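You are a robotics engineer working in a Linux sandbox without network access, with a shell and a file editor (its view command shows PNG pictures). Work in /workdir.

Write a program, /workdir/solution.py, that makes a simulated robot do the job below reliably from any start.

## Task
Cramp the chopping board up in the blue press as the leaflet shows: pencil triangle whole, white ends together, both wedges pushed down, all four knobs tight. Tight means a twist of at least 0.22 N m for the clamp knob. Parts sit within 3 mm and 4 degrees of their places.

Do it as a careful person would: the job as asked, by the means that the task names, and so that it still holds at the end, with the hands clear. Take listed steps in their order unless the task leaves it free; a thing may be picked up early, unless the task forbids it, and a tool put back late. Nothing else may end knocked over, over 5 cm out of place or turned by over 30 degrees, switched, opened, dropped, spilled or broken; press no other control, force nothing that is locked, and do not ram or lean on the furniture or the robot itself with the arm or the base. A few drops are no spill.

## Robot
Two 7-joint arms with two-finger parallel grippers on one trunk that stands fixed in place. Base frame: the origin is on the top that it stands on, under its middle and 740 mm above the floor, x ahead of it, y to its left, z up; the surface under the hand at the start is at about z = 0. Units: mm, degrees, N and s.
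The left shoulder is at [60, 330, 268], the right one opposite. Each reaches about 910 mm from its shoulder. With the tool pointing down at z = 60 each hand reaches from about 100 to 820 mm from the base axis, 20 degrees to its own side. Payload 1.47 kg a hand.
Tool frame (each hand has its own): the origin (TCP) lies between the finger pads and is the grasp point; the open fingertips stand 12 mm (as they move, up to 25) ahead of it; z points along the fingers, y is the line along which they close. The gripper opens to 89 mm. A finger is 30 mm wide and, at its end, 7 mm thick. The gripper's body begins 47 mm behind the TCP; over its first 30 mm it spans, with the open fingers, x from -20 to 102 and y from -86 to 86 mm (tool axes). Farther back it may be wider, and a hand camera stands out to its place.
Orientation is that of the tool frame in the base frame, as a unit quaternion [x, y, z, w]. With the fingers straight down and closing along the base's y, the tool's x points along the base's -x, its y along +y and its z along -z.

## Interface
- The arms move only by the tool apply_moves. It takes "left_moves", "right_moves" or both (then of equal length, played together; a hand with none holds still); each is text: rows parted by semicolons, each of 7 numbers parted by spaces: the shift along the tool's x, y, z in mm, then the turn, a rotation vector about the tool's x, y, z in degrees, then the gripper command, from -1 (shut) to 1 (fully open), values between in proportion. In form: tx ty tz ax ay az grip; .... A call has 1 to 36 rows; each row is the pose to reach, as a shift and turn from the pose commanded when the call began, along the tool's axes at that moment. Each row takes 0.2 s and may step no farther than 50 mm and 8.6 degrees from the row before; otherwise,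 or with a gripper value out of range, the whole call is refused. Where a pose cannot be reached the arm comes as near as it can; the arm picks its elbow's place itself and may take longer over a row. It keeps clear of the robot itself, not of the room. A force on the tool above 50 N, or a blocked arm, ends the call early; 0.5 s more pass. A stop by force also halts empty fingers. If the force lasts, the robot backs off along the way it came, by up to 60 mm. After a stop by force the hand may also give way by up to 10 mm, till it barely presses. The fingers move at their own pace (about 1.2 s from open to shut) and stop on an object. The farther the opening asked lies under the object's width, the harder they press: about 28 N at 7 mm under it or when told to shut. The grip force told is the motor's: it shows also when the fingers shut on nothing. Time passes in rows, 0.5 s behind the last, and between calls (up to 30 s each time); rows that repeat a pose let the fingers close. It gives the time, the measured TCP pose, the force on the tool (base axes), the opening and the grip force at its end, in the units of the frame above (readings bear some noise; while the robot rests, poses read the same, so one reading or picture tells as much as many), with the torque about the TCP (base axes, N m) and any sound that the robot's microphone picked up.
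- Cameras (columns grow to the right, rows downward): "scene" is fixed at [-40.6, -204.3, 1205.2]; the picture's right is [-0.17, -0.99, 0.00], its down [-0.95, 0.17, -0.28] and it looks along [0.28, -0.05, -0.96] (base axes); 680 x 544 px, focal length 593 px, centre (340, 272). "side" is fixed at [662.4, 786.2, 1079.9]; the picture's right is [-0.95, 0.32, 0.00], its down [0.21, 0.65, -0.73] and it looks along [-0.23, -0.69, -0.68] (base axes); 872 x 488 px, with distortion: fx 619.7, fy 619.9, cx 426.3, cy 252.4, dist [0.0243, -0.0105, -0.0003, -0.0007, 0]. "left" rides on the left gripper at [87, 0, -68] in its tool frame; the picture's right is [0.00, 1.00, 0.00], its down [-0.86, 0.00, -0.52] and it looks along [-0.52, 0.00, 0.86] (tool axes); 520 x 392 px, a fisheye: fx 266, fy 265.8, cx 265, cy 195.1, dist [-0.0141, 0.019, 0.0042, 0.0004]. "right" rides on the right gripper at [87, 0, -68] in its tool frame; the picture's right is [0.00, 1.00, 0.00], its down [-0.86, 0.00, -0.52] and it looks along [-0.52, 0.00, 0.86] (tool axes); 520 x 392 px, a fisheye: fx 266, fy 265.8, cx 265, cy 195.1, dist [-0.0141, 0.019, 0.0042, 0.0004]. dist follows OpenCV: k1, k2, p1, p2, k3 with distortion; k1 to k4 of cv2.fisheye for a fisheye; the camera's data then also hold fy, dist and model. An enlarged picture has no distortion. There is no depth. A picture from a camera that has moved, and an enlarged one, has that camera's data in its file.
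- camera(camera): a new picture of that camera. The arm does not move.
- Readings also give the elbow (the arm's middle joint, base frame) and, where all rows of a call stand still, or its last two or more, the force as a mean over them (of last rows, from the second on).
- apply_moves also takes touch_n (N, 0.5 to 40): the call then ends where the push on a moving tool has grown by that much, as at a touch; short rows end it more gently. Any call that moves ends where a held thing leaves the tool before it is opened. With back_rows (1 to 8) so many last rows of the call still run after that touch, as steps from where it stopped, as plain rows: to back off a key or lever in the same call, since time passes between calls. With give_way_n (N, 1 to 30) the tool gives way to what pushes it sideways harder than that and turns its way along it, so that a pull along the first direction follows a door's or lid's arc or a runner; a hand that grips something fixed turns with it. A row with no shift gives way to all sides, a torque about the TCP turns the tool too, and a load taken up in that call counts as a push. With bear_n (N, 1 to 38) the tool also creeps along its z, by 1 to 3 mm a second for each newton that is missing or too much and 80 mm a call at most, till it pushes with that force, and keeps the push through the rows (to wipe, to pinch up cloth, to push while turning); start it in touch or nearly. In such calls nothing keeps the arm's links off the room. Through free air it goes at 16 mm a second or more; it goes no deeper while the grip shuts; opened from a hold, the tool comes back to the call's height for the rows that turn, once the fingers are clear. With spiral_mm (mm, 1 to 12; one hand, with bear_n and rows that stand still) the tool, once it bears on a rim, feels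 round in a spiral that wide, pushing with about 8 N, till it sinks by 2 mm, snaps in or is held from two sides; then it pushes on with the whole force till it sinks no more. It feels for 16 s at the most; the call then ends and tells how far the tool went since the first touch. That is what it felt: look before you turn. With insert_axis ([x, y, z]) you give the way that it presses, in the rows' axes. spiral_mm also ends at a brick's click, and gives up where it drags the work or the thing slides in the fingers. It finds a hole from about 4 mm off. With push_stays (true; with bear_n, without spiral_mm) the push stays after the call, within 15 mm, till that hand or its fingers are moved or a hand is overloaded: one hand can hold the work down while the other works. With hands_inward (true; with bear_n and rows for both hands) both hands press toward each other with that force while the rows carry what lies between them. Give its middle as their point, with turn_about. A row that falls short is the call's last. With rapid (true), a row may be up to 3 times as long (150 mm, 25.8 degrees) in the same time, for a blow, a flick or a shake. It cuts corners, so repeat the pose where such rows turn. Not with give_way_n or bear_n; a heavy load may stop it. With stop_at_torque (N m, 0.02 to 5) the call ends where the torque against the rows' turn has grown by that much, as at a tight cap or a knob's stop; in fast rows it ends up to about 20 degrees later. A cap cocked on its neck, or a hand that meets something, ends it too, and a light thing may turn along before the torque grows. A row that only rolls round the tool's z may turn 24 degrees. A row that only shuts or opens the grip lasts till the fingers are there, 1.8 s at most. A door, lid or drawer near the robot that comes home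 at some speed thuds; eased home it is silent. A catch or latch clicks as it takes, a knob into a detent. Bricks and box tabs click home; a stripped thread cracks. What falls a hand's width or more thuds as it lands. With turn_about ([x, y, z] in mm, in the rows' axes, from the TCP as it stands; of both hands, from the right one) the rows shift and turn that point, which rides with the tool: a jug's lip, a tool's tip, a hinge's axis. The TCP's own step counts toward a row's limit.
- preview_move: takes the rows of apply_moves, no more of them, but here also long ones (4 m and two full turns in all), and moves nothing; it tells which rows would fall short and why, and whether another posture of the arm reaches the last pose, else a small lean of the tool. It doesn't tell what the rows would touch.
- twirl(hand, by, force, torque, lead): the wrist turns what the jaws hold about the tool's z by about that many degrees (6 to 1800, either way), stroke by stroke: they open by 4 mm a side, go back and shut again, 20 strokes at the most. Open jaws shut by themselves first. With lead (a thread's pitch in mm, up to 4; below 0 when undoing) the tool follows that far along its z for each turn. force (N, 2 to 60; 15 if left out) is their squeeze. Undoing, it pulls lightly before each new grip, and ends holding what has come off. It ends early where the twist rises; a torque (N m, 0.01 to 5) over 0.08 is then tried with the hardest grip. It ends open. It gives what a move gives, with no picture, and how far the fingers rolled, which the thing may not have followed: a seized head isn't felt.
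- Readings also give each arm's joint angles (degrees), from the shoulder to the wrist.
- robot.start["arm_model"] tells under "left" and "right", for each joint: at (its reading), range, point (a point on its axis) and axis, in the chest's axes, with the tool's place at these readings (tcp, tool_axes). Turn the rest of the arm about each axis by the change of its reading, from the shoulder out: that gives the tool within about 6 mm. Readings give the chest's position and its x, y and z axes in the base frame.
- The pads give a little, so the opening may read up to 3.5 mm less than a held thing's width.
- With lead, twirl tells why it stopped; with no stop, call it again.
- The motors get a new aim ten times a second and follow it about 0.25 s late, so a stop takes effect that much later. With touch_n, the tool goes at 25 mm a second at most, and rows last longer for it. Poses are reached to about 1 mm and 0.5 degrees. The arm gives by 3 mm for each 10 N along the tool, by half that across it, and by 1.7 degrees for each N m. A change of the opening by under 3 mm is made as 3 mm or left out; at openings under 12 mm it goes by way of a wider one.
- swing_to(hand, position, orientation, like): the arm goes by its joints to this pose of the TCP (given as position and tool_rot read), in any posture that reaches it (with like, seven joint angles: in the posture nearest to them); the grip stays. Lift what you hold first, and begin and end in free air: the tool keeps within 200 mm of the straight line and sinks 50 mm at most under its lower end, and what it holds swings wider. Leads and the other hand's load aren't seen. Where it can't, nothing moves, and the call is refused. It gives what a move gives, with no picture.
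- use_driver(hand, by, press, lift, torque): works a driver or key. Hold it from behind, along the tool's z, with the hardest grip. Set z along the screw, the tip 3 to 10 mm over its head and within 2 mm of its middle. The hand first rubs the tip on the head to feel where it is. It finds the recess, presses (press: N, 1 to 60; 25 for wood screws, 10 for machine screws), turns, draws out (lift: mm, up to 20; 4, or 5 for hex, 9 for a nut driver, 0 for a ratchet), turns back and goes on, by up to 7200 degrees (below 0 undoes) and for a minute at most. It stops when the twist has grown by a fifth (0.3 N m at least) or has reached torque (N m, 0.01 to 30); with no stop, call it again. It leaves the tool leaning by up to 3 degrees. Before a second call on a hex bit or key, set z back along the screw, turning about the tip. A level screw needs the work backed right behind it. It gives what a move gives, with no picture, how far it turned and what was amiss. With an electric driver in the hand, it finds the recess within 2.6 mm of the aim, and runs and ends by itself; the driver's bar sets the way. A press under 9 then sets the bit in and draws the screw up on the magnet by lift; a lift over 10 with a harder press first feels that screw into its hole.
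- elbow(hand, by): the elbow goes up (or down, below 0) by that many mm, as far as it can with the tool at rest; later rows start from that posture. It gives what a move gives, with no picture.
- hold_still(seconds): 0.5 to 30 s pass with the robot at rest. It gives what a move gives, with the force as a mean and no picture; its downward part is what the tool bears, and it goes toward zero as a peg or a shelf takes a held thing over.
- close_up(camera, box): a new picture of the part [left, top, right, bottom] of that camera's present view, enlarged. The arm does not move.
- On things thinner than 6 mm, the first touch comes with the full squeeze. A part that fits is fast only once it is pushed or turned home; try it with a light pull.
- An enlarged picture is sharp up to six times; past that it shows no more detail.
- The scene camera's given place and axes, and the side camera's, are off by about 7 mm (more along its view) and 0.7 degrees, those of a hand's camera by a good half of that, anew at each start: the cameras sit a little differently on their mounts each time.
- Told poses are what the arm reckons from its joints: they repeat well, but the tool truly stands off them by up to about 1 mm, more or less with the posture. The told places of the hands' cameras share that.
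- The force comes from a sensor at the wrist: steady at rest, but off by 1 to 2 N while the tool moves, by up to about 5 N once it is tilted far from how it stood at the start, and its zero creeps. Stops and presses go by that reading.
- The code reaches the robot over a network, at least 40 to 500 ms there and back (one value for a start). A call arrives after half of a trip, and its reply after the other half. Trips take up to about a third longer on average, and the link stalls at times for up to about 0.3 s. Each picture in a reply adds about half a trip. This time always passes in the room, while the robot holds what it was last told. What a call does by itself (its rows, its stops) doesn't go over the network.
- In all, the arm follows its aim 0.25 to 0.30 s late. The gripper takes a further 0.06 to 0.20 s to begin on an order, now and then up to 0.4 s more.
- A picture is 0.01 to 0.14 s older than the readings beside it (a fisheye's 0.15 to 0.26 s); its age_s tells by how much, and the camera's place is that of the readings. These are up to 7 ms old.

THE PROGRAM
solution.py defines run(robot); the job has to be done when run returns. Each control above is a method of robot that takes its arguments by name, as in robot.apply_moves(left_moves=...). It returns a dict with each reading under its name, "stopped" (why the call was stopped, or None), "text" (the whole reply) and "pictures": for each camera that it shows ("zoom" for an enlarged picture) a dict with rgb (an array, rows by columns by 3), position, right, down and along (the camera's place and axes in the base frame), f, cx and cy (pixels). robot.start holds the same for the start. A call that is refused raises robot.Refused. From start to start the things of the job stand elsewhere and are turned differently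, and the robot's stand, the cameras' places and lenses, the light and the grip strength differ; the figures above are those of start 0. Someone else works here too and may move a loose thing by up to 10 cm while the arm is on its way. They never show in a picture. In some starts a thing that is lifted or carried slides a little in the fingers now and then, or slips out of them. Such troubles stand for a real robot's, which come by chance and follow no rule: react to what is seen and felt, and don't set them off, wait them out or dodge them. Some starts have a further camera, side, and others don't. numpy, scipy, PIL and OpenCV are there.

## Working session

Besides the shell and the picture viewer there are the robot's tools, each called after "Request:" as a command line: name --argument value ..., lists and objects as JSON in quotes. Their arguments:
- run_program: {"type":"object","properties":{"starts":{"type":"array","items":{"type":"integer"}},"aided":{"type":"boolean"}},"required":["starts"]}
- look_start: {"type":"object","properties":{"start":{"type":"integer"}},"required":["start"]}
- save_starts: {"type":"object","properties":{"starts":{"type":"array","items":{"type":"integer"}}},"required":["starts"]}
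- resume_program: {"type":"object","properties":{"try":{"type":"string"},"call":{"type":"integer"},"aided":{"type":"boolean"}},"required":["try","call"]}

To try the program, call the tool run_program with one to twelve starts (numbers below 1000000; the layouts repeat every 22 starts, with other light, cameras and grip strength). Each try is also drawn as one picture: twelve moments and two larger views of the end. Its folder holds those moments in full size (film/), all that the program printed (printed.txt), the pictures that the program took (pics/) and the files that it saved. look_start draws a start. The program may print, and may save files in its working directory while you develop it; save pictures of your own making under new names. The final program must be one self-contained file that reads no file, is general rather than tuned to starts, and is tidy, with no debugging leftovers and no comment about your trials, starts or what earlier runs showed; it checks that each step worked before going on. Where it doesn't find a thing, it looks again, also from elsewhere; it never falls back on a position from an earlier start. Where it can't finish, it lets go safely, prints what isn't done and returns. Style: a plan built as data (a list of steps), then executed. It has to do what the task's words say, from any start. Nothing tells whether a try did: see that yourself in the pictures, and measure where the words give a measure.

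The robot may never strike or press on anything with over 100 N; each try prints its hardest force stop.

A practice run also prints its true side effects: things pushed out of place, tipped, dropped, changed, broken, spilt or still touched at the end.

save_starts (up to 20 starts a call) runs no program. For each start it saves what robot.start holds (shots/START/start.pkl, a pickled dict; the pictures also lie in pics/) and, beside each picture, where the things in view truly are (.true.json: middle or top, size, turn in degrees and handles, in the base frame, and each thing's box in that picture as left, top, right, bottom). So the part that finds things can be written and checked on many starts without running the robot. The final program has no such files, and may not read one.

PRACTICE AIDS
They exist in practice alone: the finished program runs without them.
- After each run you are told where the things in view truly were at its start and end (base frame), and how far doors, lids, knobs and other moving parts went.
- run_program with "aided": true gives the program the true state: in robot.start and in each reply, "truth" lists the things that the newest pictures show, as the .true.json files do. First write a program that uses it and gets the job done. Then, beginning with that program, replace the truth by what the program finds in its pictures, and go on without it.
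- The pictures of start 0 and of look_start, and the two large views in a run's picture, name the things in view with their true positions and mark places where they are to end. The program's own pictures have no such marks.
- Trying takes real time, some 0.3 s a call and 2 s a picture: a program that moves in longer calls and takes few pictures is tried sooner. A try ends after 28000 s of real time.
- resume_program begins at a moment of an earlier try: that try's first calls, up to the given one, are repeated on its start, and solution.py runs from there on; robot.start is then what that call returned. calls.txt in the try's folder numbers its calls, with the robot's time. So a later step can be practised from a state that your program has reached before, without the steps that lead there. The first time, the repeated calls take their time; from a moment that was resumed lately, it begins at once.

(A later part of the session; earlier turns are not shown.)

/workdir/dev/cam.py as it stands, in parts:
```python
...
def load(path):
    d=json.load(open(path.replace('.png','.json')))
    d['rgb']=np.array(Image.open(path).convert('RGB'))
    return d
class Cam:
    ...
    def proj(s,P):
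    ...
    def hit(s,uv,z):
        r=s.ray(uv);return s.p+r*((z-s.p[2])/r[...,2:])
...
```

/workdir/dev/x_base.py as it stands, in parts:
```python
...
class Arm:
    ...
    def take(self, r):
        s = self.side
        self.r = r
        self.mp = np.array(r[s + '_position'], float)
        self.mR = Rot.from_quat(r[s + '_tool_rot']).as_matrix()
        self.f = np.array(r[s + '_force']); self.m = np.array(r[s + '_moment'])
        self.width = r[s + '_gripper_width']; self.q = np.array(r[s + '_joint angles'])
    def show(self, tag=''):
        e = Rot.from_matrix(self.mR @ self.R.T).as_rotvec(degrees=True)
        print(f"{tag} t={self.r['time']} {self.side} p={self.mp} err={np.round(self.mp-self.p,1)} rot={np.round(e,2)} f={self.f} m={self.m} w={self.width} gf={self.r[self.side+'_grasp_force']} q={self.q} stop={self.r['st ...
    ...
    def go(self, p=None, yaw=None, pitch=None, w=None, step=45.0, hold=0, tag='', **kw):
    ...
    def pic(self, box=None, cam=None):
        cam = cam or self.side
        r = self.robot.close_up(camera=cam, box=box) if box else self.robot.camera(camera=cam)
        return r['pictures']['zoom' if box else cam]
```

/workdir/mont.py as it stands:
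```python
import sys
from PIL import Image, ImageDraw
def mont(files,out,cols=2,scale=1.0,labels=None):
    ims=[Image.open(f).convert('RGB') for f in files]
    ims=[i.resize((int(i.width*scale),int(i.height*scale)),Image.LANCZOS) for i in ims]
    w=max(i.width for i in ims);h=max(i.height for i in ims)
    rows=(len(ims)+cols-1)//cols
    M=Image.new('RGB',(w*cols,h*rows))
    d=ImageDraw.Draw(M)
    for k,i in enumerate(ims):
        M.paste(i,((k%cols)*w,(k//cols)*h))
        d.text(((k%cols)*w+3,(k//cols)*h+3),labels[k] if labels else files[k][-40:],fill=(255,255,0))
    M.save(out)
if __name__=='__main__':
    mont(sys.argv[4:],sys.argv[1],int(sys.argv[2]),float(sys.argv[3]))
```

```bash
cd /workdir; cat > dev/fitpress.py <<'EOF'
import sys;sys.path.insert(0,'dev')
from cam import *
from scipy.spatial.transform import Rotation as Rot
from scipy.optimize import least_squares
from scipy import ndimage as ndi
np.set_printoptions(precision=2,suppress=True,linewidth=160)
FACES=[(0,2,3,1),(4,5,7,6),(0,1,5,4),(2,6,7,3),(0,4,6,2),(1,3,7,5)]
EDGES={}
for fi,f in enumerate(FACES):
    for k in range(4): EDGES.setdefault(tuple(sorted((f[k],f[(k+1)%4]))),[]).append(fi)
def box(x0,x1,y0,y1,z0,z1,x0b=None):
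    V=np.array([[x,y,z] for z in(z0,z1) for y in(y0,y1) for x in(x0,x1)],float)
    if x0b is not None: V[0,0]=V[2,0]=x0b
    return V
def planes(V):
    n=np.array([np.cross(V[f[2]]-V[f[0]],V[f[3]]-V[f[1]]) for f in FACES]);n/=np.linalg.norm(n,axis=1,keepdims=True)
    return n,np.array([n[i]@V[f[0]] for i,f in enumerate(FACES)])
def hidden(P,c,V,eps=0.3):
    n,d=planes(V);a=P@n.T-d+eps;b=(c-P)@n.T
    with np.errstate(divide='ignore',invalid='ignore'): t=-a/b
    lo=np.where(b<0,t,-np.inf).max(1);hi=np.where(b>0,t,np.inf).min(1)
    return (np.maximum(lo,0)<np.minimum(hi,1))
D0=dict(pu0=-195,pu1=195,pv0=-120,pv1=126,pz=10,ru0=-190,ru1=190,rv0=60,rv1=90,rz=24,fu0=-158,fu1=-142,fv=105,fz=40,ku0=-120,ku1=120,kv0=112,kv1=125,kz=38,bu0=142,bu0b=138,bu1=186,bv=55,bz=47,su=173,sv=75,sz=75,sr=4,cu=100,cv=30,cr=4)
def solids(d):
    g=d.get
    return [box(g('pu0'),g('pu1'),g('pv0'),g('pv1'),0,g('pz')),box(g('ru0'),g('ru1'),g('rv0'),g('rv1'),g('pz'),g('rz')),box(g('ru0'),g('ru1'),-g('rv1'),-g('rv0'),g('pz'),g('rz')),
      box(g('fu0'),g('fu1'),-g('fv'),g('fv'),g('pz'),g('fz')),box(g('ku0'),g('ku1'),g('kv0'),g('kv1'),g('pz'),g('kz')),box(g('bu0'),g('bu1'),-g('bv'),g('bv'),g('pz'),g('bz'),g('bu0b'))]
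def points(d,c,step=4):
    """all sample points (fixed count), tangent, visible mask"""
    S=solids(d);S0=solids(D0);P=[];T=[];vis=[]
    for V,V0 in zip(S,S0):
        n,dd=planes(V);front=n@c-dd
        for (a,b),(f1,f2) in EDGES.items():
            m=max(2,int(np.linalg.norm(V0[a]-V0[b])/step));t=(np.arange(m)+.5)/m
            P.append(V[a]+t[:,None]*(V[b]-V[a]));T.append(np.tile((V[b]-V[a])/np.linalg.norm(V[b]-V[a]),(m,1)))
            vis.append(np.full(m,(max(front[f1],front[f2])>15) and not(0<front[f1]<15) and not (0<front[f2]<15) and not (V[a][2]==0 and V[b][2]==0)))
    for su in(-1,1):
        for sv in(-1,1):
            o=np.array([su*d['su'],sv*d['sv'],0]);v=(c-o)[:2];v/=np.linalg.norm(v);nn=np.array([-v[1],v[0],0])
            for s in(-1,1):
                for z in np.linspace(.1,.9,12):
                    P.append([o+s*d['sr']*nn+[0,0,d['rz']+z*(d['sz']-d['rz'])]]);T.append([[0,0,1]]);vis.append([True])
            for a in np.arange(16)*np.pi/8:
                e=np.array([np.cos(a),np.sin(a),0]);t=[-e[1],e[0],0]
                P.append([o+d['sr']*e+[0,0,d['sz']]]);T.append([t]);vis.append([True])
                P.append([np.array([su*d['cu'],sv*d['cv'],d['pz']])+d['cr']*e]);T.append([t]);vis.append([True])
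    P=np.concatenate(P);T=np.concatenate(T);vis=np.concatenate(vis)
    return P,T,vis,S
def frame(x):
    return Rot.from_euler('z',x[2]-90,degrees=True).as_matrix(),np.array([x[0],x[1],x[3]])
def corrected(d,h):
    c=Cam(d);c.p=c.p+c.R@h[:3];c.R=c.R@Rot.from_rotvec(h[3:],degrees=True).as_matrix();return c
def main(files,x0,free,out,ranges=(6,4,3,2,2)):
    ds=[load(f) for f in files];N=len(ds)
    G=[np.log(ndi.gaussian_filter(d['rgb'].astype(np.float32),(0.7,0.7,0))+12) for d in ds]
    x=np.r_[x0,np.zeros(6),[D0[k] for k in free],np.zeros(6*N)]
    def un(x): 
        d=dict(D0);d.update(zip(free,x[10:10+len(free)]));return x[:4],x[4:10],d,x[10+len(free):].reshape(N,6)
    for rg in ranges:
        pose,h,d,e=un(x);R,o=frame(pose);obs=[]
        for i in range(N):
            c=corrected(ds[i],h+e[i]);cl=(c.p-o)@R;P,T,vis,S=points(d,cl)
            for V in S: vis&=~hidden(P,cl,V)
            uv=c.proj(P@R.T+o);t=c.proj((P+T*.3)@R.T+o)-uv;t/=np.linalg.norm(t,axis=1,keepdims=True)+1e-9;n=t[:,::-1]*[1,-1]
            H,W=G[i].shape[:2];vis&=(uv[:,0]>8)&(uv[:,0]<W-8)&(uv[:,1]>8)&(uv[:,1]<H-8)&(((P@R.T+o)-c.p)@c.R[:,2]>0)
            if c.model=='fisheye': vis&=~((uv[:,1]>235)&(np.abs(uv[:,0]-265)>85))&(uv[:,1]<350)
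            idx=np.where(vis)[0];sc=max(1,(c.f[0]/266)**.7);s=np.arange(-rg*sc-1,rg*sc+1.01,.25)
            Q=uv[idx,None]+s[None,:,None]*n[idx,None]
            pr=sum(cv2.remap(G[i],(Q+k*t[idx,None]).astype(np.float32)-.5,None,cv2.INTER_CUBIC) for k in(-1,0,1))/3
            g=np.linalg.norm(pr[:,4:]-pr[:,:-4],axis=2);sm=s[2:-2];k=g.argmax(1);ok=(k>0)&(k<len(sm)-1)&(g.max(1)>.03)
            obs.append((idx[ok],uv[idx[ok]]+sm[k[ok],None]*n[idx[ok]],n[idx[ok]],sc))
        cls=[(corrected(ds[i],h+e[i]).p-o)@R for i in range(N)]
        def res(x,part=None):
            pose,h,d,e=un(x);R,o=frame(pose);r=[]
            for i in range(N):
                c=corrected(ds[i],h+e[i]);key=(i,tuple(d.values()))
                if key not in cache: cache[key]=points(d,cls[i])[0]
                P=cache[key];idx,q,n,sc=obs[i]
                r.append(((c.proj(P[idx]@R.T+o)-q)*n).sum(1)/sc)
            return np.concatenate(r+[(e/[.03,.03,.03,.006,.006,.006]).ravel()*.1,(x[10:10+len(free)]-[D0[k] for k in free])*.05,h*.05])
        for it in range(3):
            cache={};r=res(x);J=np.array([(res(x+.01*np.eye(len(x))[k])-r)/.01 for k in range(len(x))]).T
            m=sum(len(o_[0]) for o_ in obs);dx=np.zeros(len(x))
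            for _ in range(8):
                rr=r+J@dx;w=np.ones(len(r));w[:m]=1/(1+(rr[:m]/(rg/6))**2)
                dx=-np.linalg.solve(J.T@(J*w[:,None]),J.T@(w*r))
            x=x+dx;break
        pose,h,d,e=un(x);print(rg,'med',np.median(np.abs(res(x)[:m])),pose,h)
    print({k:round(float(v),2) for k,v in d.items()});print(e)
    R,o=frame(pose);ims=[]
    for i in range(N):
        c=corrected(ds[i],h+e[i]);cl=(c.p-o)@R;P,T,vis,S=points(d,cl)
        for V in S: vis&=~hidden(P,cl,V)
        z=2 if c.model else 1.5
        im=cv2.resize(np.uint8(255*(ds[i]['rgb']/255)**.7),None,fx=z,fy=z,interpolation=cv2.INTER_CUBIC)
        for u in c.proj(P[vis]@R.T+o)*z-.5:
            if np.abs(u).max()<3000: cv2.circle(im,(int(u[0]*8),int(u[1]*8)),6,(255,255,0),-1,cv2.LINE_AA,3)
        Image.fromarray(im).save(f'v/{out}{i}.png')
if __name__=='__main__':
    main([f'runs/004_start0/pics/{n}_right.png' for n in ['005','007','009','011','014','016','019','023','025']],[264.5,-269.5,0,0],[k for k in D0 if k not in('pz',)],'p')
EOF
time python3 dev/fitpress.py;  python3 mont.py v/a.png 2 1 v/p{3,4,5,7}.png
```

```text
6 med 0.6182326478800931 [ 264.71 -271.37   -0.01    5.77] [ 3.58  2.17 -3.87  0.07 -0.27 -0.53]
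4 med 0.4003744324889241 [ 264.79 -271.39   -0.01    5.8 ] [ 3.72  2.77 -4.45  0.1  -0.29 -0.55]
3 med 0.3703155466717477 [ 264.77 -271.35   -0.02    6.32] [ 3.69  3.01 -4.95  0.09 -0.28 -0.53]
2 med 0.3001472156182278 [ 264.72 -271.29   -0.01    6.73] [ 3.58  3.23 -5.35  0.09 -0.27 -0.52]
2 med 0.2663690341074907 [ 264.71 -271.27   -0.01    6.68] [ 3.55  3.18 -5.32  0.08 -0.26 -0.52]
{'pu0': -194.67, 'pu1': 194.4, 'pv0': -109.12, 'pv1': 124.23, 'pz': 10.0, 'ru0': -191.73, 'ru1': 191.33, 'rv0': 60.07, 'rv1': 90.56, 'rz': 25.11, 'fu0': -158.56, 'fu1': -142.28, 'fv': 104.12, 'fz': 41.18, 'ku0': -119.91, 'ku1': 110.01, 'kv0': 111.21, 'kv1': 124.9, 'kz': 39.31, 'bu0': 142.47, 'bu0b': 136.59, 'bu1': 186.11, 'bv': 56.57, 'bz': 44.43, 'su': 172.14, 'sv': 74.86, 'sz': 78.31, 'sr': 3.26, 'cu': 100.02, 'cv': 30.05, 'cr': 4.24}
[[ 0.2   0.29  0.19 -0.06  0.01  0.07]
 [ 0.71 -0.19 -0.27  0.07  0.14  0.11]
 [-0.01  0.24 -0.24 -0.12 -0.01 -0.03]
 [-0.22 -0.28 -0.03  0.03 -0.04  0.  ]
 [-0.2  -0.06 -0.02  0.01 -0.07 -0.05]
 [-0.09 -0.    0.06  0.06 -0.   -0.01]
 [-0.11  0.07  0.49 -0.07 -0.05 -0.  ]
 [-0.1   0.12  0.32 -0.02  0.03 -0.05]
 [-0.18 -0.18 -0.48  0.08 -0.02 -0.05]]
real	0m10.884s
user	0m11.419s
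sys	0m0.188s
```

View /workdir/v/a.png

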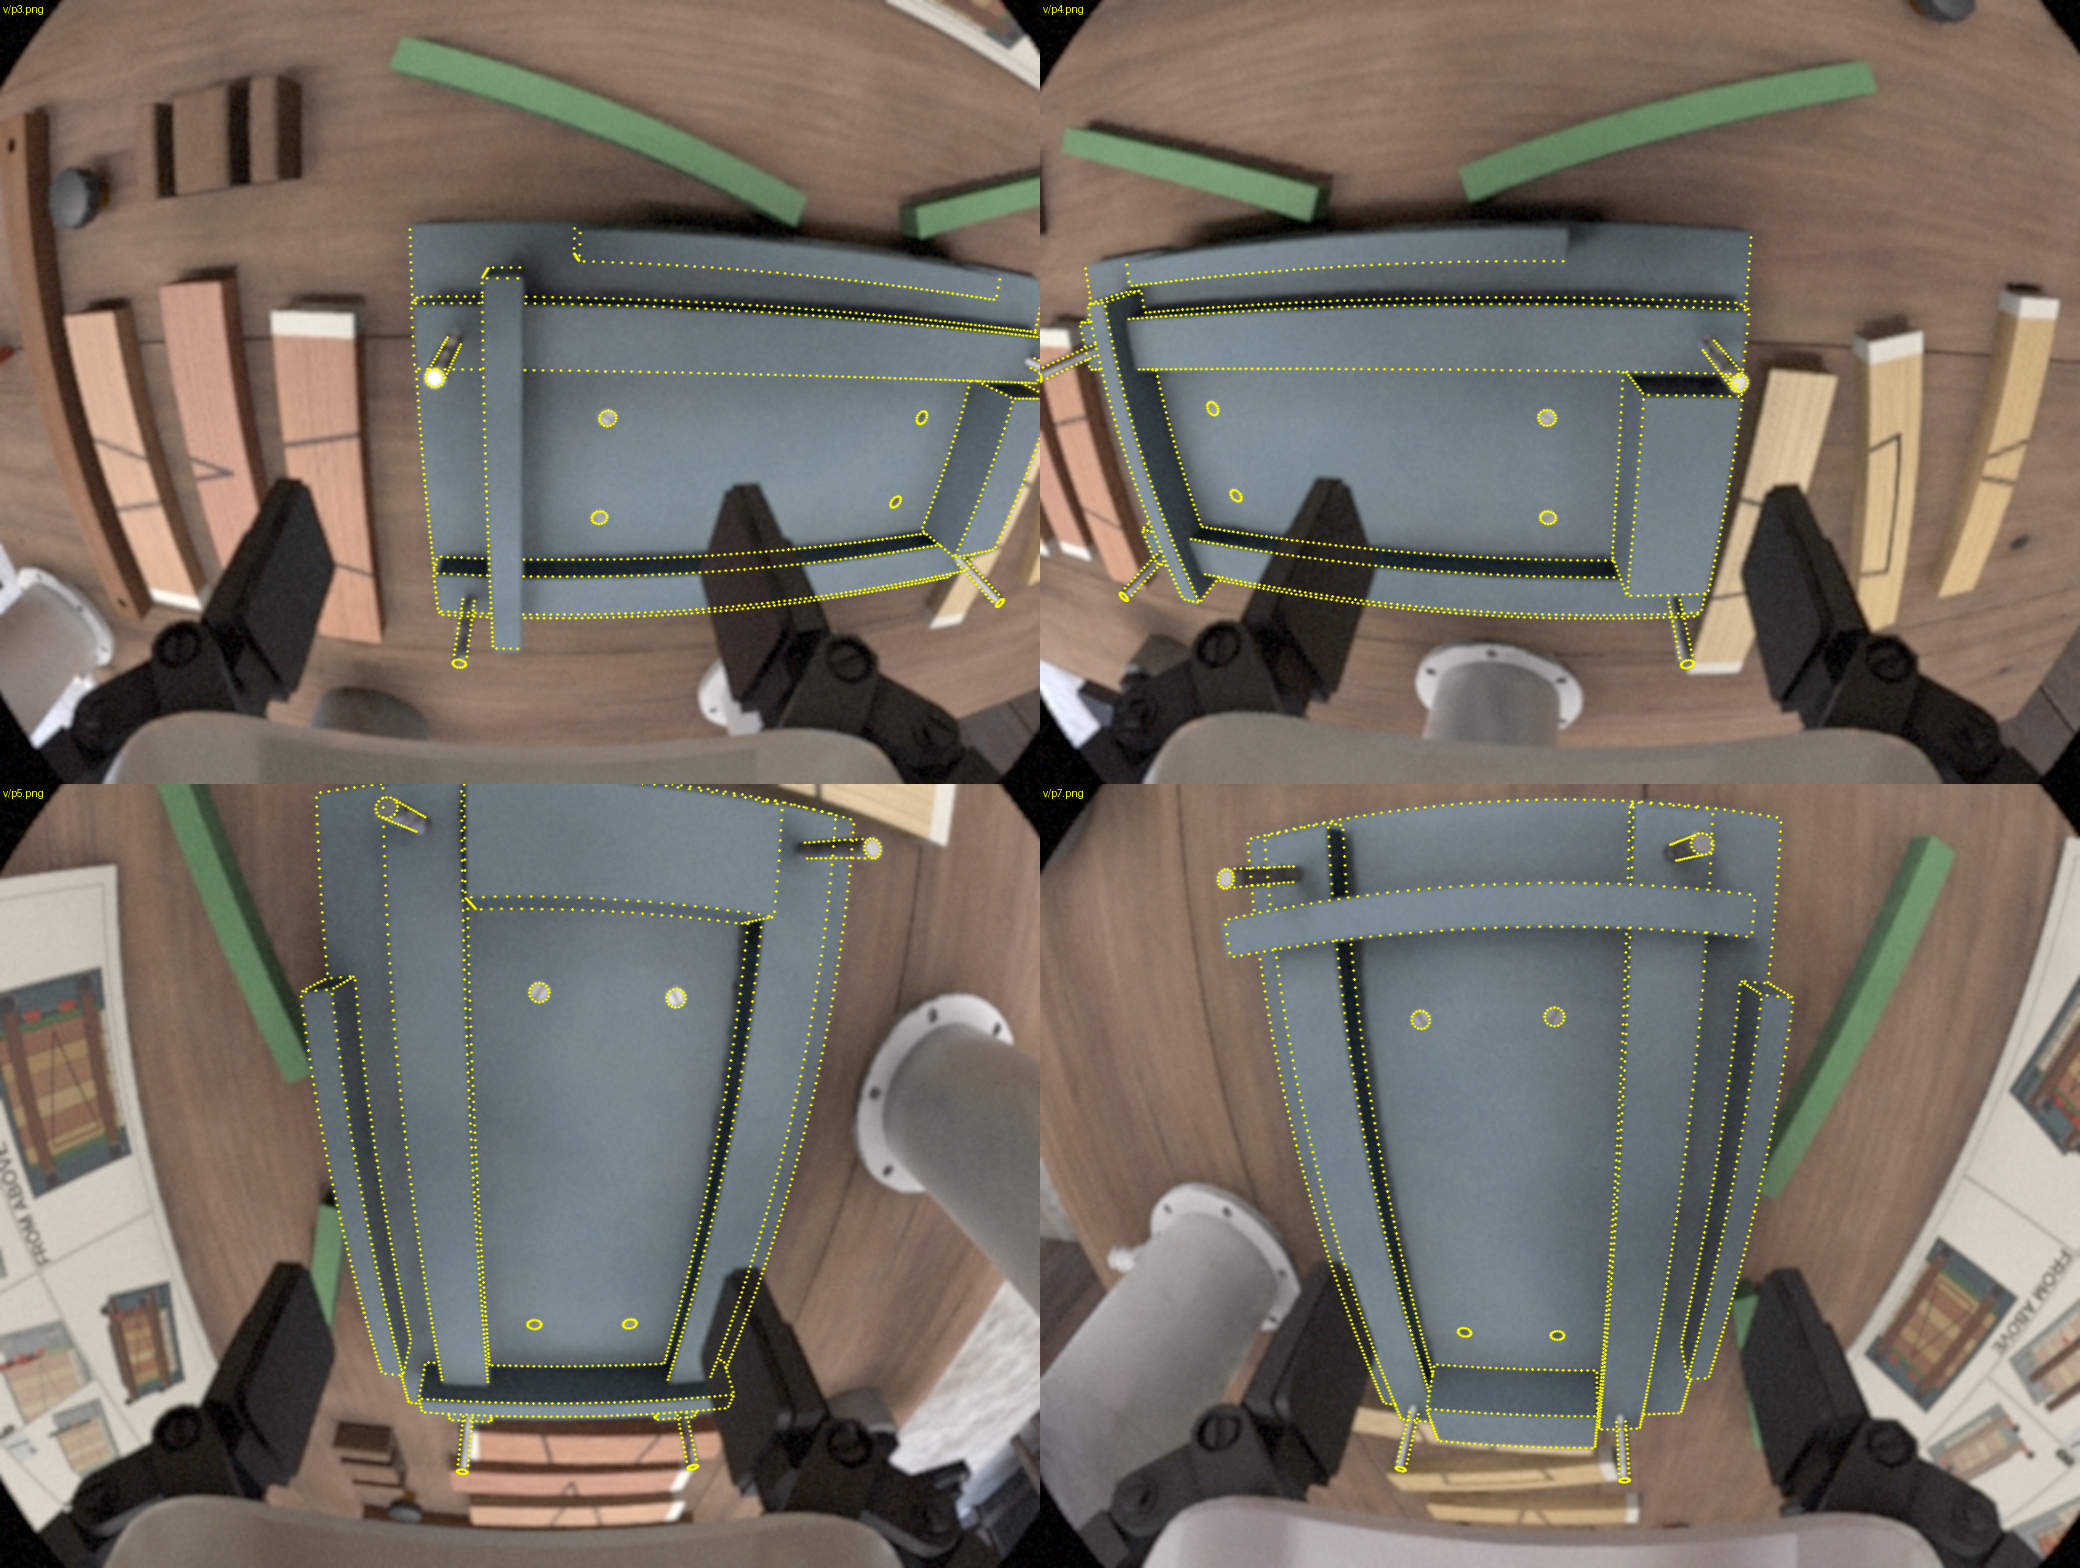

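```bash
cd /workdir; cat > dev/e2.py <<'EOF'
def touch(A,x,y,z0,z1,w,tag):
    A.go([x,y,z0],w=w,hold=5)
    A.go([x,y,z1],step=2,touch_n=2,tag='TOUCH '+tag)
    r=A.robot.hold_still(seconds=0.5);A.take(r);A.show('REST '+tag)
    A.go([x,y,z0],tag='up')
def run(robot):
    L, R = Arm(robot, 'left'), Arm(robot, 'right')
    R.go([250,-600,280], yaw=-90)
    L.go([400,150,280], yaw=-180)
    for p,yaw,pitch,box in [([290,-360,200],0,0,[120,10,410,300]),([290,-170,200],0,0,[120,10,410,300]),([420,-350,150],0,30,[130,90,400,340]),([420,-170,150],0,30,[130,90,400,340]),
          ([265,-170,150],-90,0,[130,0,400,270]),([265,-370,150],90,0,[130,0,400,270]),([265,-290,130],90,-20,[160,20,370,230]),([265,-240,130],-90,-20,[160,20,370,230]),([330,-410,130],0,-20,[180,20,350,190])]:
        R.go(p,yaw,pitch)
        R.pic(box)
    R.go([380,-270,150],0,0)
    R.go([510,-290,100],0,0)
    for w in (89,70,55,45,35,28,18,10,0):
        touch(R,510,-290,35,0,w,'table w%d'%w)
    R.go([510,-290,130])
    for tag,x,y,z in [('plate',265,-270,12),('rail',340,-270,28),('fence',265,-121,44),('block',265,-435,47),('back',383,-270,42),('stud',339.7,-443.3,80)]:
        R.go([x,y,130]);touch(R,x,y,z+38,z+10,0,tag);R.go([x,y,130])
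    R.go([300,-560,250],0,0,w=89)
    L.go([400,264,150],-180,0)
    L.go([327-70*np.sin(np.radians(20)),264+70*np.cos(np.radians(20))-140*0,90],-70,0); L.pic()
    L.go([327+70*np.sin(np.radians(20)),264-70*np.cos(np.radians(20)),130],-70,0); 
    L.go([327+70*np.sin(np.radians(20)),264-70*np.cos(np.radians(20)),70],-70,0);L.pic([205,220,325,340]) 
    L.go([426,90,130],-90,0);L.go([426,90,75],-90,0);L.pic([215,190,315,290])
    L.go([486,260,100],-90,0);L.pic([215,10,315,110])
    L.go([426,230,100],-90,0);L.pic([215,10,315,110])
    L.go([426,250,250],-90,0)
    print('.'*3000)
EOF
cat dev/x_base.py dev/e2.py > solution.py
```

```text
(no output)
```

Request:
run_program --starts '[0]'

```text
start 0: the program ran to its end; ended at 158 s after 112 calls; force stops 0; side effects: none; picture: runs/005_start0/film.png
truly, at the start (base frame, mm): marked stave middle [238.0, -575.0, 10.0], turned 104.0 degrees; marked stave middle [241.0, -19.0, 10.0], turned 86.0 degrees; marked stave middle [214.0, -490.0, 10.0], turned -94.0 degrees; marked stave middle [247.0, 131.0, 10.0], turned -90.0 degrees; marked stave middle [265.0, -664.0, 10.0], turned 93.0 degrees; marked stave middle [259.0, 49.0, 10.0], turned -91.0 degrees; green packing strip middle [437.0, -165.0, 9.0], turned -19.0 degrees; clamping bar middle [297.0, 191.0, 11.0], turned -2.0 degrees; red wedge middle [589.0, 13.0, 30.0], turned 21.0 degrees; green packing strip middle [441.0, -428.0, 9.0], turned 19.0 degrees; clamping bar middle [485.0, -821.0, 11.0], turned -174.0 degrees; red wedge middle [327.0, 264.0, 30.0], turned -160.0 degrees; clamp knob middle [425.0, -747.0, 15.0], turned 9.0 degrees; clamp knob middle [531.0, -565.0, 15.0], turned 93.0 degrees; clamp knob middle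 [556.0, -679.0, 15.0], turned -150.0 degrees; clamp knob middle [426.0, 126.0, 15.0], turned -119.0 degrees
truly, at the end (base frame, mm): marked stave middle [238.0, -575.0, 10.0], turned 104.0 degrees; marked stave middle [241.0, -19.0, 10.0], turned 86.0 degrees; marked stave middle [214.0, -490.0, 10.0], turned -94.0 degrees; marked stave middle [247.0, 131.0, 10.0], turned -90.0 degrees; marked stave middle [265.0, -664.0, 10.0], turned 93.0 degrees; marked stave middle [259.0, 49.0, 10.0], turned -91.0 degrees; green packing strip middle [437.0, -165.0, 9.0], turned -19.0 degrees; clamping bar middle [297.0, 191.0, 11.0], turned -2.0 degrees; red wedge middle [589.0, 13.0, 30.0], turned 21.0 degrees; green packing strip middle [441.0, -428.0, 9.0], turned 19.0 degrees; clamping bar middle [485.0, -821.0, 11.0], turned -174.0 degrees; red wedge middle [327.0, 264.0, 30.0], turned -160.0 degrees; clamp knob middle [425.0, -747.0, 15.0], turned 9.0 degrees; clamp knob middle [531.0, -565.0, 15.0], turned 93.0 degrees; clamp knob middle [556.0, -679.0, 15.0], turned -150.0 degrees; clamp knob middle [426.0, 126.0, 15.0], turned -119.0 degrees
...............................................................................................................................................................................................................................................................................................................................................................................................................................................................................................................................................................................................................................................................................................................................................................................................................................................................................................................................................................................................................................................................................................................................................................................................................................................................................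....................................................................................................................................................................................................................................................................................................................................................................................................................................................................................................................................................................................................................................................................................................................................................................................................................................................................................................................................................................................................................................................................................................................................................................................................................................................................................................................
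```

```bash
cd /workdir; d=$(ls -d runs/*/ | tail -1); echo $d; grep -E "^(TOUCH|REST)" $d/printed.txt | sed -e 's/rot=[^]]*]//; s/ m=[^]]*]//; s/q=[^]]*]//; s/pics.*//; s/right//; s/gf=[0-9.]*//'; grep -A3 TOUCH $d/printed.txt | head -4;  ls $d/pics | grep png | xargs; python3 mont.py v/a.png 4 1 $(ls $d/pics/*zoom.png | head -12)
```

```text
runs/005_start0/
TOUCH table w89 t=40.2  p=[ 510.5 -289.9   35.1] err=[ 0.5  0.1 35.1]  f=[-1.3 -0.2  1.5] w=89.0   stop=stopped in row 3 (right hand): the force on the tool changed by as much as was asked; the commanded pose now lies on the row's line, as far along as the tool got 
REST table w89 t=41.3  p=[ 510.8 -289.8   35.7] err=[0.3 0.1 0.6]  f=[-1.  -0.3  1.4] w=89.0   stop=None 
TOUCH table w70 t=45.4  p=[ 509.7 -289.7   35.2] err=[-0.3  0.3 35.2]  f=[-0.8  0.2  0.1] w=70.1   stop=stopped in row 2 (right hand): the force on the tool changed by as much as was asked; the commanded pose now lies on the row's line, as far along as the tool got 
REST table w70 t=46.5  p=[ 509.9 -289.6   35.3] err=[0.2 0.1 0.1]  f=[-0.5  0.  -0.1] w=70.1   stop=None 
TOUCH table w55 t=50.6  p=[ 510.1 -290.6   35.1] err=[ 0.1 -0.6 35.1]  f=[-0.7 -0.2  0.3] w=54.7   stop=stopped in row 3 (right hand): the force on the tool changed by as much as was asked; the commanded pose now lies on the row's line, as far along as the tool got 
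REST table w55 t=51.7  p=[ 510.2 -290.5   35.2] err=[0.1 0.1 0.1]  f=[-1.1  0.1  0. ] w=54.7   stop=None 
TOUCH table w45 t=55.7  p=[ 509.9 -289.5   35.1] err=[-0.1  0.5 35.1]  f=[-0.2  0.2  0.1] w=44.8   stop=stopped in row 2 (right hand): the force on the tool changed by as much as was asked; the commanded pose now lies on the row's line, as far along as the tool got 
REST table w45 t=56.8  p=[ 510.  -289.4   35.2] err=[0.1 0.1 0.1]  f=[-0.2  0.6  0.1] w=44.8   stop=None 
TOUCH table w35 t=60.9  p=[ 509.8 -290.5   33.5] err=[-0.2 -0.5 33.5]  f=[-0.6  0.   0.4] w=34.9   stop=stopped in row 3 (right hand): the force on the tool changed by as much as was asked; the commanded pose now lies on the row's line, as far along as the tool got 
REST table w35 t=61.9  p=[ 509.9 -290.5   33.5] err=[0.1 0.  0. ]  f=[-0.6  0.   0.3] w=34.9   stop=None 
TOUCH table w28 t=66.2  p=[ 510.  -289.4   33.2] err=[ 0.   0.6 33.2]  f=[-0.6  0.2  0.3] w=28.2   stop=stopped in row 3 (right hand): the force on the tool changed by as much as was asked; the commanded pose now lies on the row's line, as far along as the tool got 
REST table w28 t=67.3  p=[ 510.3 -289.4   33.4] err=[0.3 0.  0.2]  f=[-1.1  0.3  0.2] w=28.2   stop=None 
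TOUCH table w18 t=71.5  p=[ 510.5 -290.5   33.4] err=[ 0.5 -0.5 33.4]  f=[-0.6  0.3  0. ] w=17.9   stop=stopped in row 3 (right hand): the force on the tool changed by as much as was asked; the commanded pose now lies on the row's line, as far along as the tool got 
REST table w18 t=72.5  p=[ 510.6 -290.4   33.5] err=[0.1 0.1 0.1]  f=[-0.9  0.5  0.3] w=17.9   stop=None 
TOUCH table w10 t=76.6  p=[ 509.9 -290.2   33.6] err=[-0.1 -0.2 33.6]  f=[-0.3 -0.2  0.4] w=9.9   stop=stopped in row 3 (right hand): the force on the tool changed by as much as was asked; the commanded pose now lies on the row's line, as far along as the tool got 
REST table w10 t=77.7  p=[ 510.  -290.2   33.7] err=[0.1 0.  0.1]  f=[-1.  -0.1  0.2] w=9.9   stop=None 
TOUCH table w0 t=81.7  p=[ 509.8 -289.3   34. ] err=[-0.2  0.7 34. ]  f=[-0.5  0.   0.2] w=0.0   stop=stopped in row 3 (right hand): the force on the tool changed by as much as was asked; the commanded pose now lies on the row's line, as far along as the tool got 
REST table w0 t=82.8  p=[ 510.  -289.3   34.2] err=[0.2 0.  0.2]  f=[-0.3  0.3  0. ] w=0.0   stop=None 
TOUCH plate t=91.9  p=[ 264.7 -270.2   36.3] err=[-0.3 -0.2 14.3]  f=[-0.5  0.1  0.5] w=0.0   stop=stopped in row 9 (right hand): the force on the tool changed by as much as was asked; the commanded pose now lies on the row's line, as far along as the tool got 
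REST plate t=93.0  p=[ 264.9 -270.1   36.3] err=[0.2 0.1 0. ]  f=[-0.3  0.   0.2] w=0.0   stop=None 
TOUCH rail t=100.6  p=[ 340.5 -269.8   54.4] err=[ 0.5  0.2 16.4]  f=[-0.3 -0.1  0.4] w=0.0   stop=stopped in row 8 (right hand): the force on the tool changed by as much as was asked; the commanded pose now lies on the row's line, as far along as the tool got 
REST rail t=101.7  p=[ 340.4 -269.8   54.4] err=[-0.1  0.   0. ]  f=[-0.4  0.1  0.2] w=0.0   stop=None 
TOUCH fence t=109.2  p=[ 264.9 -121.8   70.5] err=[-0.1 -0.8 16.5]  f=[-0.8 -0.1  0.8] w=0.0   stop=stopped in row 8 (right hand): the force on the tool changed by as much as was asked; the commanded pose now lies on the row's line, as far along as the tool got 
REST fence t=110.3  p=[ 265.  -121.7   70.5] err=[0.1 0.1 0. ]  f=[-0.5 -0.2  0.7] w=0.0   stop=None 
TOUCH block t=118.3  p=[ 264.6 -434.3   72.2] err=[-0.4  0.7 15.2]  f=[-0.7 -0.1  0.6] w=0.0   stop=stopped in row 8 (right hand): the force on the tool changed by as much as was asked; the commanded pose now lies on the row's line, as far along as the tool got 
REST block t=119.3  p=[ 264.7 -434.4   72.2] err=[ 0.1 -0.1  0. ]  f=[-0.3 -0.1  0.5] w=0.0   stop=None 
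TOUCH back t=127.5  p=[ 383.3 -271.1   68.5] err=[ 0.3 -1.1 16.5]  f=[-0.5  0.2  0.9] w=0.0   stop=stopped in row 8 (right hand): the force on the tool changed by as much as was asked; the commanded pose now lies on the row's line, as far along as the tool got 
REST back t=128.6  p=[ 383.2 -271.1   68.5] err=[-0.1  0.   0. ]  f=[0.  0.4 0.5] w=0.0   stop=None 
TOUCH stud t=138.2  p=[ 340.5 -442.9  105.8] err=[ 0.8  0.4 15.8]  f=[-0.6  0.2  1. ] w=0.0   stop=stopped in row 8 (right hand): the force on the tool changed by as much as was asked; the commanded pose now lies on the row's line, as far along as the tool got 
REST stud t=139.3  p=[ 339.4 -442.9  105.7] err=[-1.1  0.  -0.1]  f=[-0.3 -0.2  0.3] w=0.0   stop=None 
TOUCH table w89 t=40.2 right p=[ 510.5 -289.9   35.1] err=[ 0.5  0.1 35.1] rot=[ 0.23 -0.69 -0.11] f=[-1.3 -0.2  1.5] m=[-0.01 -0.24 -0.01] w=89.0 gf=0.0 q=[-18.   17.3  22.3 133.  -12.4  30.8  14.2] stop=stopped in row 3 (right hand): the force on the tool changed by as much as was asked; the commanded pose now lies on the row's line, as far along as the tool got pics=[]
    ["right joints allow a turn about the tool's z of: [210.0, -220.0]", "stopped in row 3 (right hand): the force on the tool changed by as much as was asked; the commanded pose now lies on the row's line, as far along as the tool got"]
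REST table w89 t=41.3 right p=[ 510.8 -289.8   35.7] err=[0.3 0.1 0.6] rot=[-0.23 -0.46 -0.34] f=[-1.  -0.3  1.4] m=[ 0.01 -0.23 -0.05] w=89.0 gf=0.0 q=[-17.6  17.3  22.1 132.7 -12.9  31.3  14.8] stop=None pics=[]
up t=42.1 right p=[ 509.4 -289.3   34.7] err=[-0.6  0.7 -0.3] rot=[-0.23 -0.34 -0.23] f=[-0.8  0.1  0.4] m=[-0.02 -0.12 -0.02] w=89.0 gf=0.1 q=[-17.6  17.4  22.1 132.7 -12.9  31.4  14.8] stop=None pics=[]
000_left.png 000_right.png 000_scene.png 000_side.png 005_zoom.png 007_zoom.png 009_zoom.png 012_zoom.png 014_zoom.png 018_zoom.png 020_zoom.png 024_zoom.png 026_zoom.png 124_left.png 127_zoom.png 131_zoom.png 133_zoom.png 135_zoom.png
```

View /workdir/v/a.png

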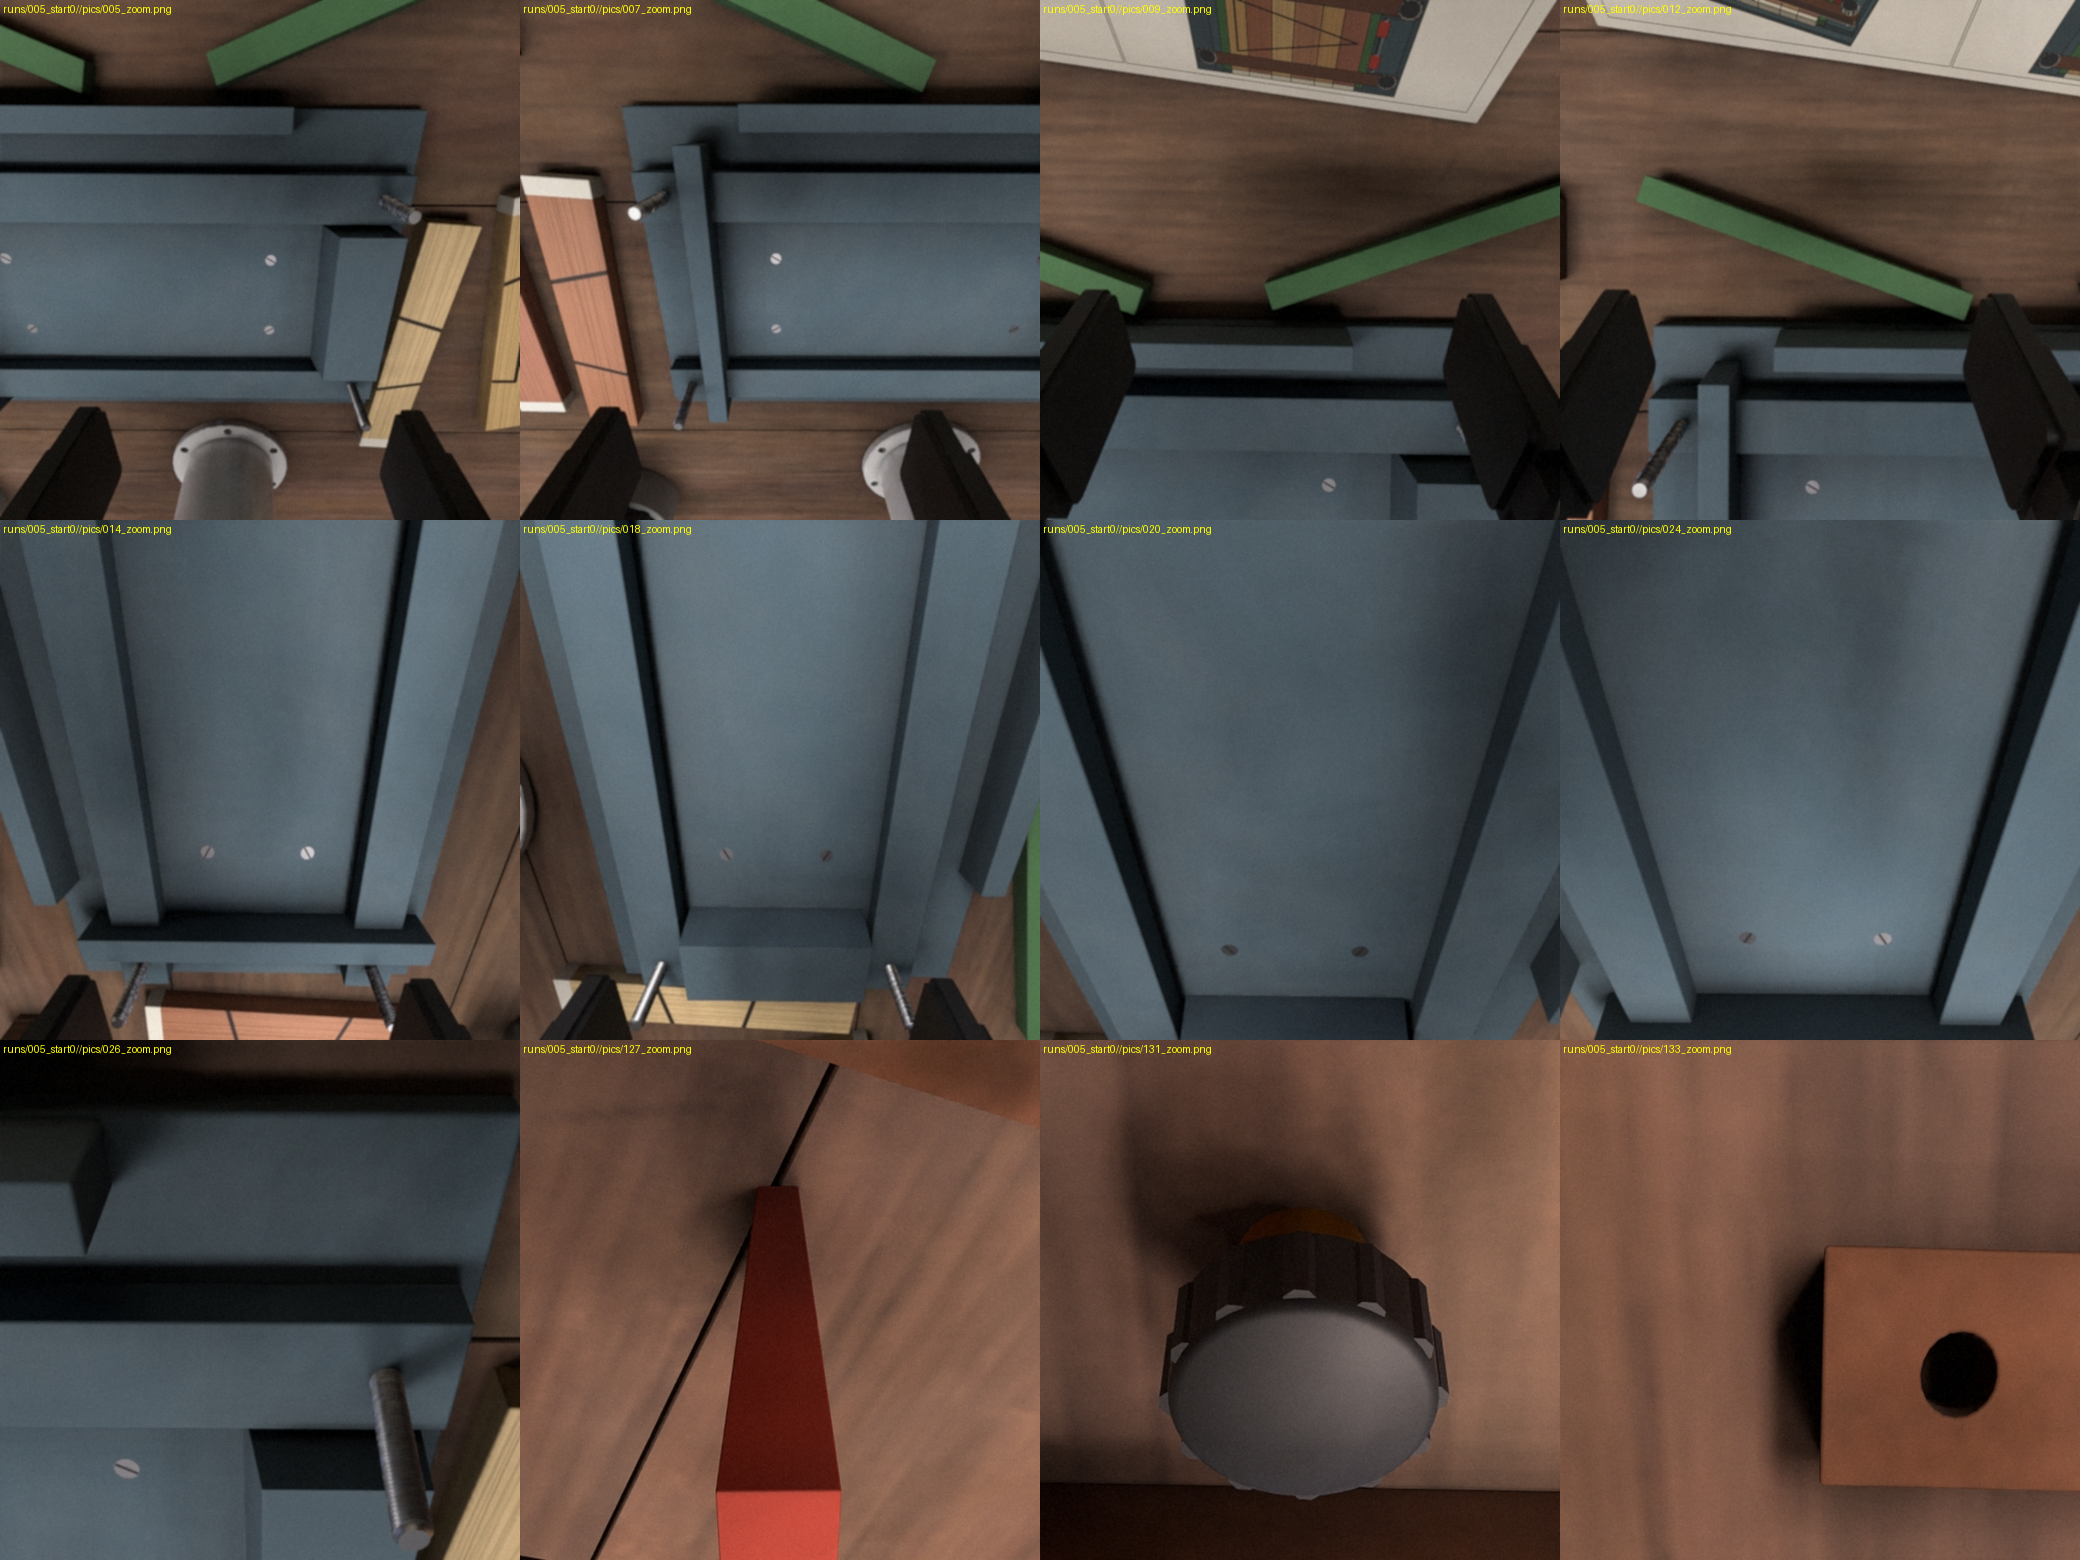

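```bash
cd /workdir; cat > dev/fp2.py <<'EOF'
import sys;sys.path.insert(0,'dev')
import fitpress as F
F.D0.update(pu0=-195,pu1=195,pv0=-110,pv1=125,pz=12,ru0=-191,ru1=191,rv0=60,rv1=90,rz=30,fu0=-158,fu1=-142,fv=104,fz=46,ku0=-120,ku1=110,kv0=111,kv1=125,kz=44,bu0=142.5,bu0b=136.5,bu1=186,bv=56,bz=48,su=172,sv=75,sz=82,sr=3.6,cu=100,cv=30,cr=4.2)
files=[f'runs/005_start0/pics/{n}_zoom.png' for n in ['005','007','009','012','014','018','020','024','026']]
F.main(files,[264.7,-271.3,0,0],[k for k in F.D0 if k not in('pz','cu')],'p',ranges=(8,6,4,3,2,1.5,1))
EOF
time python3 dev/fp2.py; python3 - <<'EOF'
import sys;sys.path.insert(0,'dev')
from cam import *
np.set_printoptions(precision=1,suppress=True)
c=Cam(load('runs/005_start0/pics/127_zoom.png'));print(c.p,c.f)
e=np.array([np.cos(np.radians(-160)),np.sin(np.radians(-160))]);n=np.array([-e[1],e[0]])
for nm,uv,z in [('bl',(757-520,1187-1040),0),('br',(798-520,1187-1040),0),('tl',(717-520,1491-1040),60),('tr',(840-520,1491-1040),60)]:
    P=c.hit(np.array(uv),z)[:2]-[327,264];print(nm,P@e,P@n)
c=Cam(load('runs/005_start0/pics/133_zoom.png'))
for uv in [(1828-1560,1247-1040),(1821-1560,1483-1040),(1920-1560,1375-1040),(1998-1560,1370-1040),(1960-1560,1331-1040),(1957-1560,1417-1040)]: print(c.hit(np.array(uv),22))
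EOF
```

```text
8 med 0.5435967641660564 [ 265.14 -271.38   -0.04   -0.62] [ 2.95  0.44 -0.66  0.05 -0.27 -0.43]
6 med 0.39907735255761656 [ 265.25 -271.15   -0.05   -0.43] [ 3.18  0.53 -1.34 -0.03 -0.31 -0.46]
4 med 0.3044020392878162 [ 265.16 -271.01   -0.07   -0.68] [ 3.19  0.19 -1.07 -0.06 -0.32 -0.45]
3 med 0.259446997955674 [ 265.03 -271.     -0.08   -0.72] [ 3.21  0.03 -0.94 -0.08 -0.33 -0.44]
2 med 0.2423817930858597 [ 264.99 -270.98   -0.07   -0.74] [ 3.19  0.01 -0.99 -0.08 -0.32 -0.43]
1.5 med 0.21626044077472006 [ 264.96 -270.94   -0.07   -0.81] [ 3.16 -0.03 -0.99 -0.08 -0.31 -0.44]
1 med 0.21739618804798827 [ 264.96 -270.95   -0.04   -0.71] [ 3.17  0.03 -1.08 -0.07 -0.3  -0.47]
{'pu0': -195.0, 'pu1': 194.5, 'pv0': -109.56, 'pv1': 124.77, 'pz': 12.0, 'ru0': -190.89, 'ru1': 190.28, 'rv0': 60.24, 'rv1': 90.43, 'rz': 28.51, 'fu0': -158.71, 'fu1': -142.44, 'fv': 104.63, 'fz': 44.1, 'ku0': -119.64, 'ku1': 109.88, 'kv0': 111.45, 'kv1': 124.62, 'kz': 42.63, 'bu0': 142.59, 'bu0b': 136.73, 'bu1': 185.74, 'bv': 56.39, 'bz': 47.2, 'su': 172.74, 'sv': 75.24, 'sz': 80.52, 'sr': 3.26, 'cu': 100.0, 'cv': 30.19, 'cr': 3.98}
[[ 0.24  0.05 -0.03 -0.    0.03  0.03]
 [ 0.21  0.12  0.16 -0.03  0.03  0.08]
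 [-0.24  0.3  -0.07 -0.05 -0.06 -0.02]
 [ 0.01 -0.33  0.12  0.05  0.   -0.01]
 [-0.02  0.18 -0.09 -0.02 -0.02  0.01]
 [-0.26 -0.24 -0.15  0.06 -0.01 -0.07]
 [ 0.11  0.05  0.06 -0.02 -0.    0.01]
 [-0.18  0.01  0.05 -0.    0.01 -0.03]
 [ 0.13 -0.15 -0.06  0.02  0.01  0.01]]
[380.5 116.3 137.8] [987.7 987.7]
bl -3.635722416354567 20.463924888617342
br 4.191553527915214 20.428640669831434
tl -8.167626288397138 22.70876038748113
tr 8.773962471673853 22.58264097946883
[484.6 169.1  22. ]
[485.5 196.2  22. ]
[472.7 183.1  22. ]
[462.6 182.5  22. ]
[467.8 178.1  22. ]
[467.5 188.   22. ]
real	0m11.364s
user	0m12.052s
sys	0m0.188s
```

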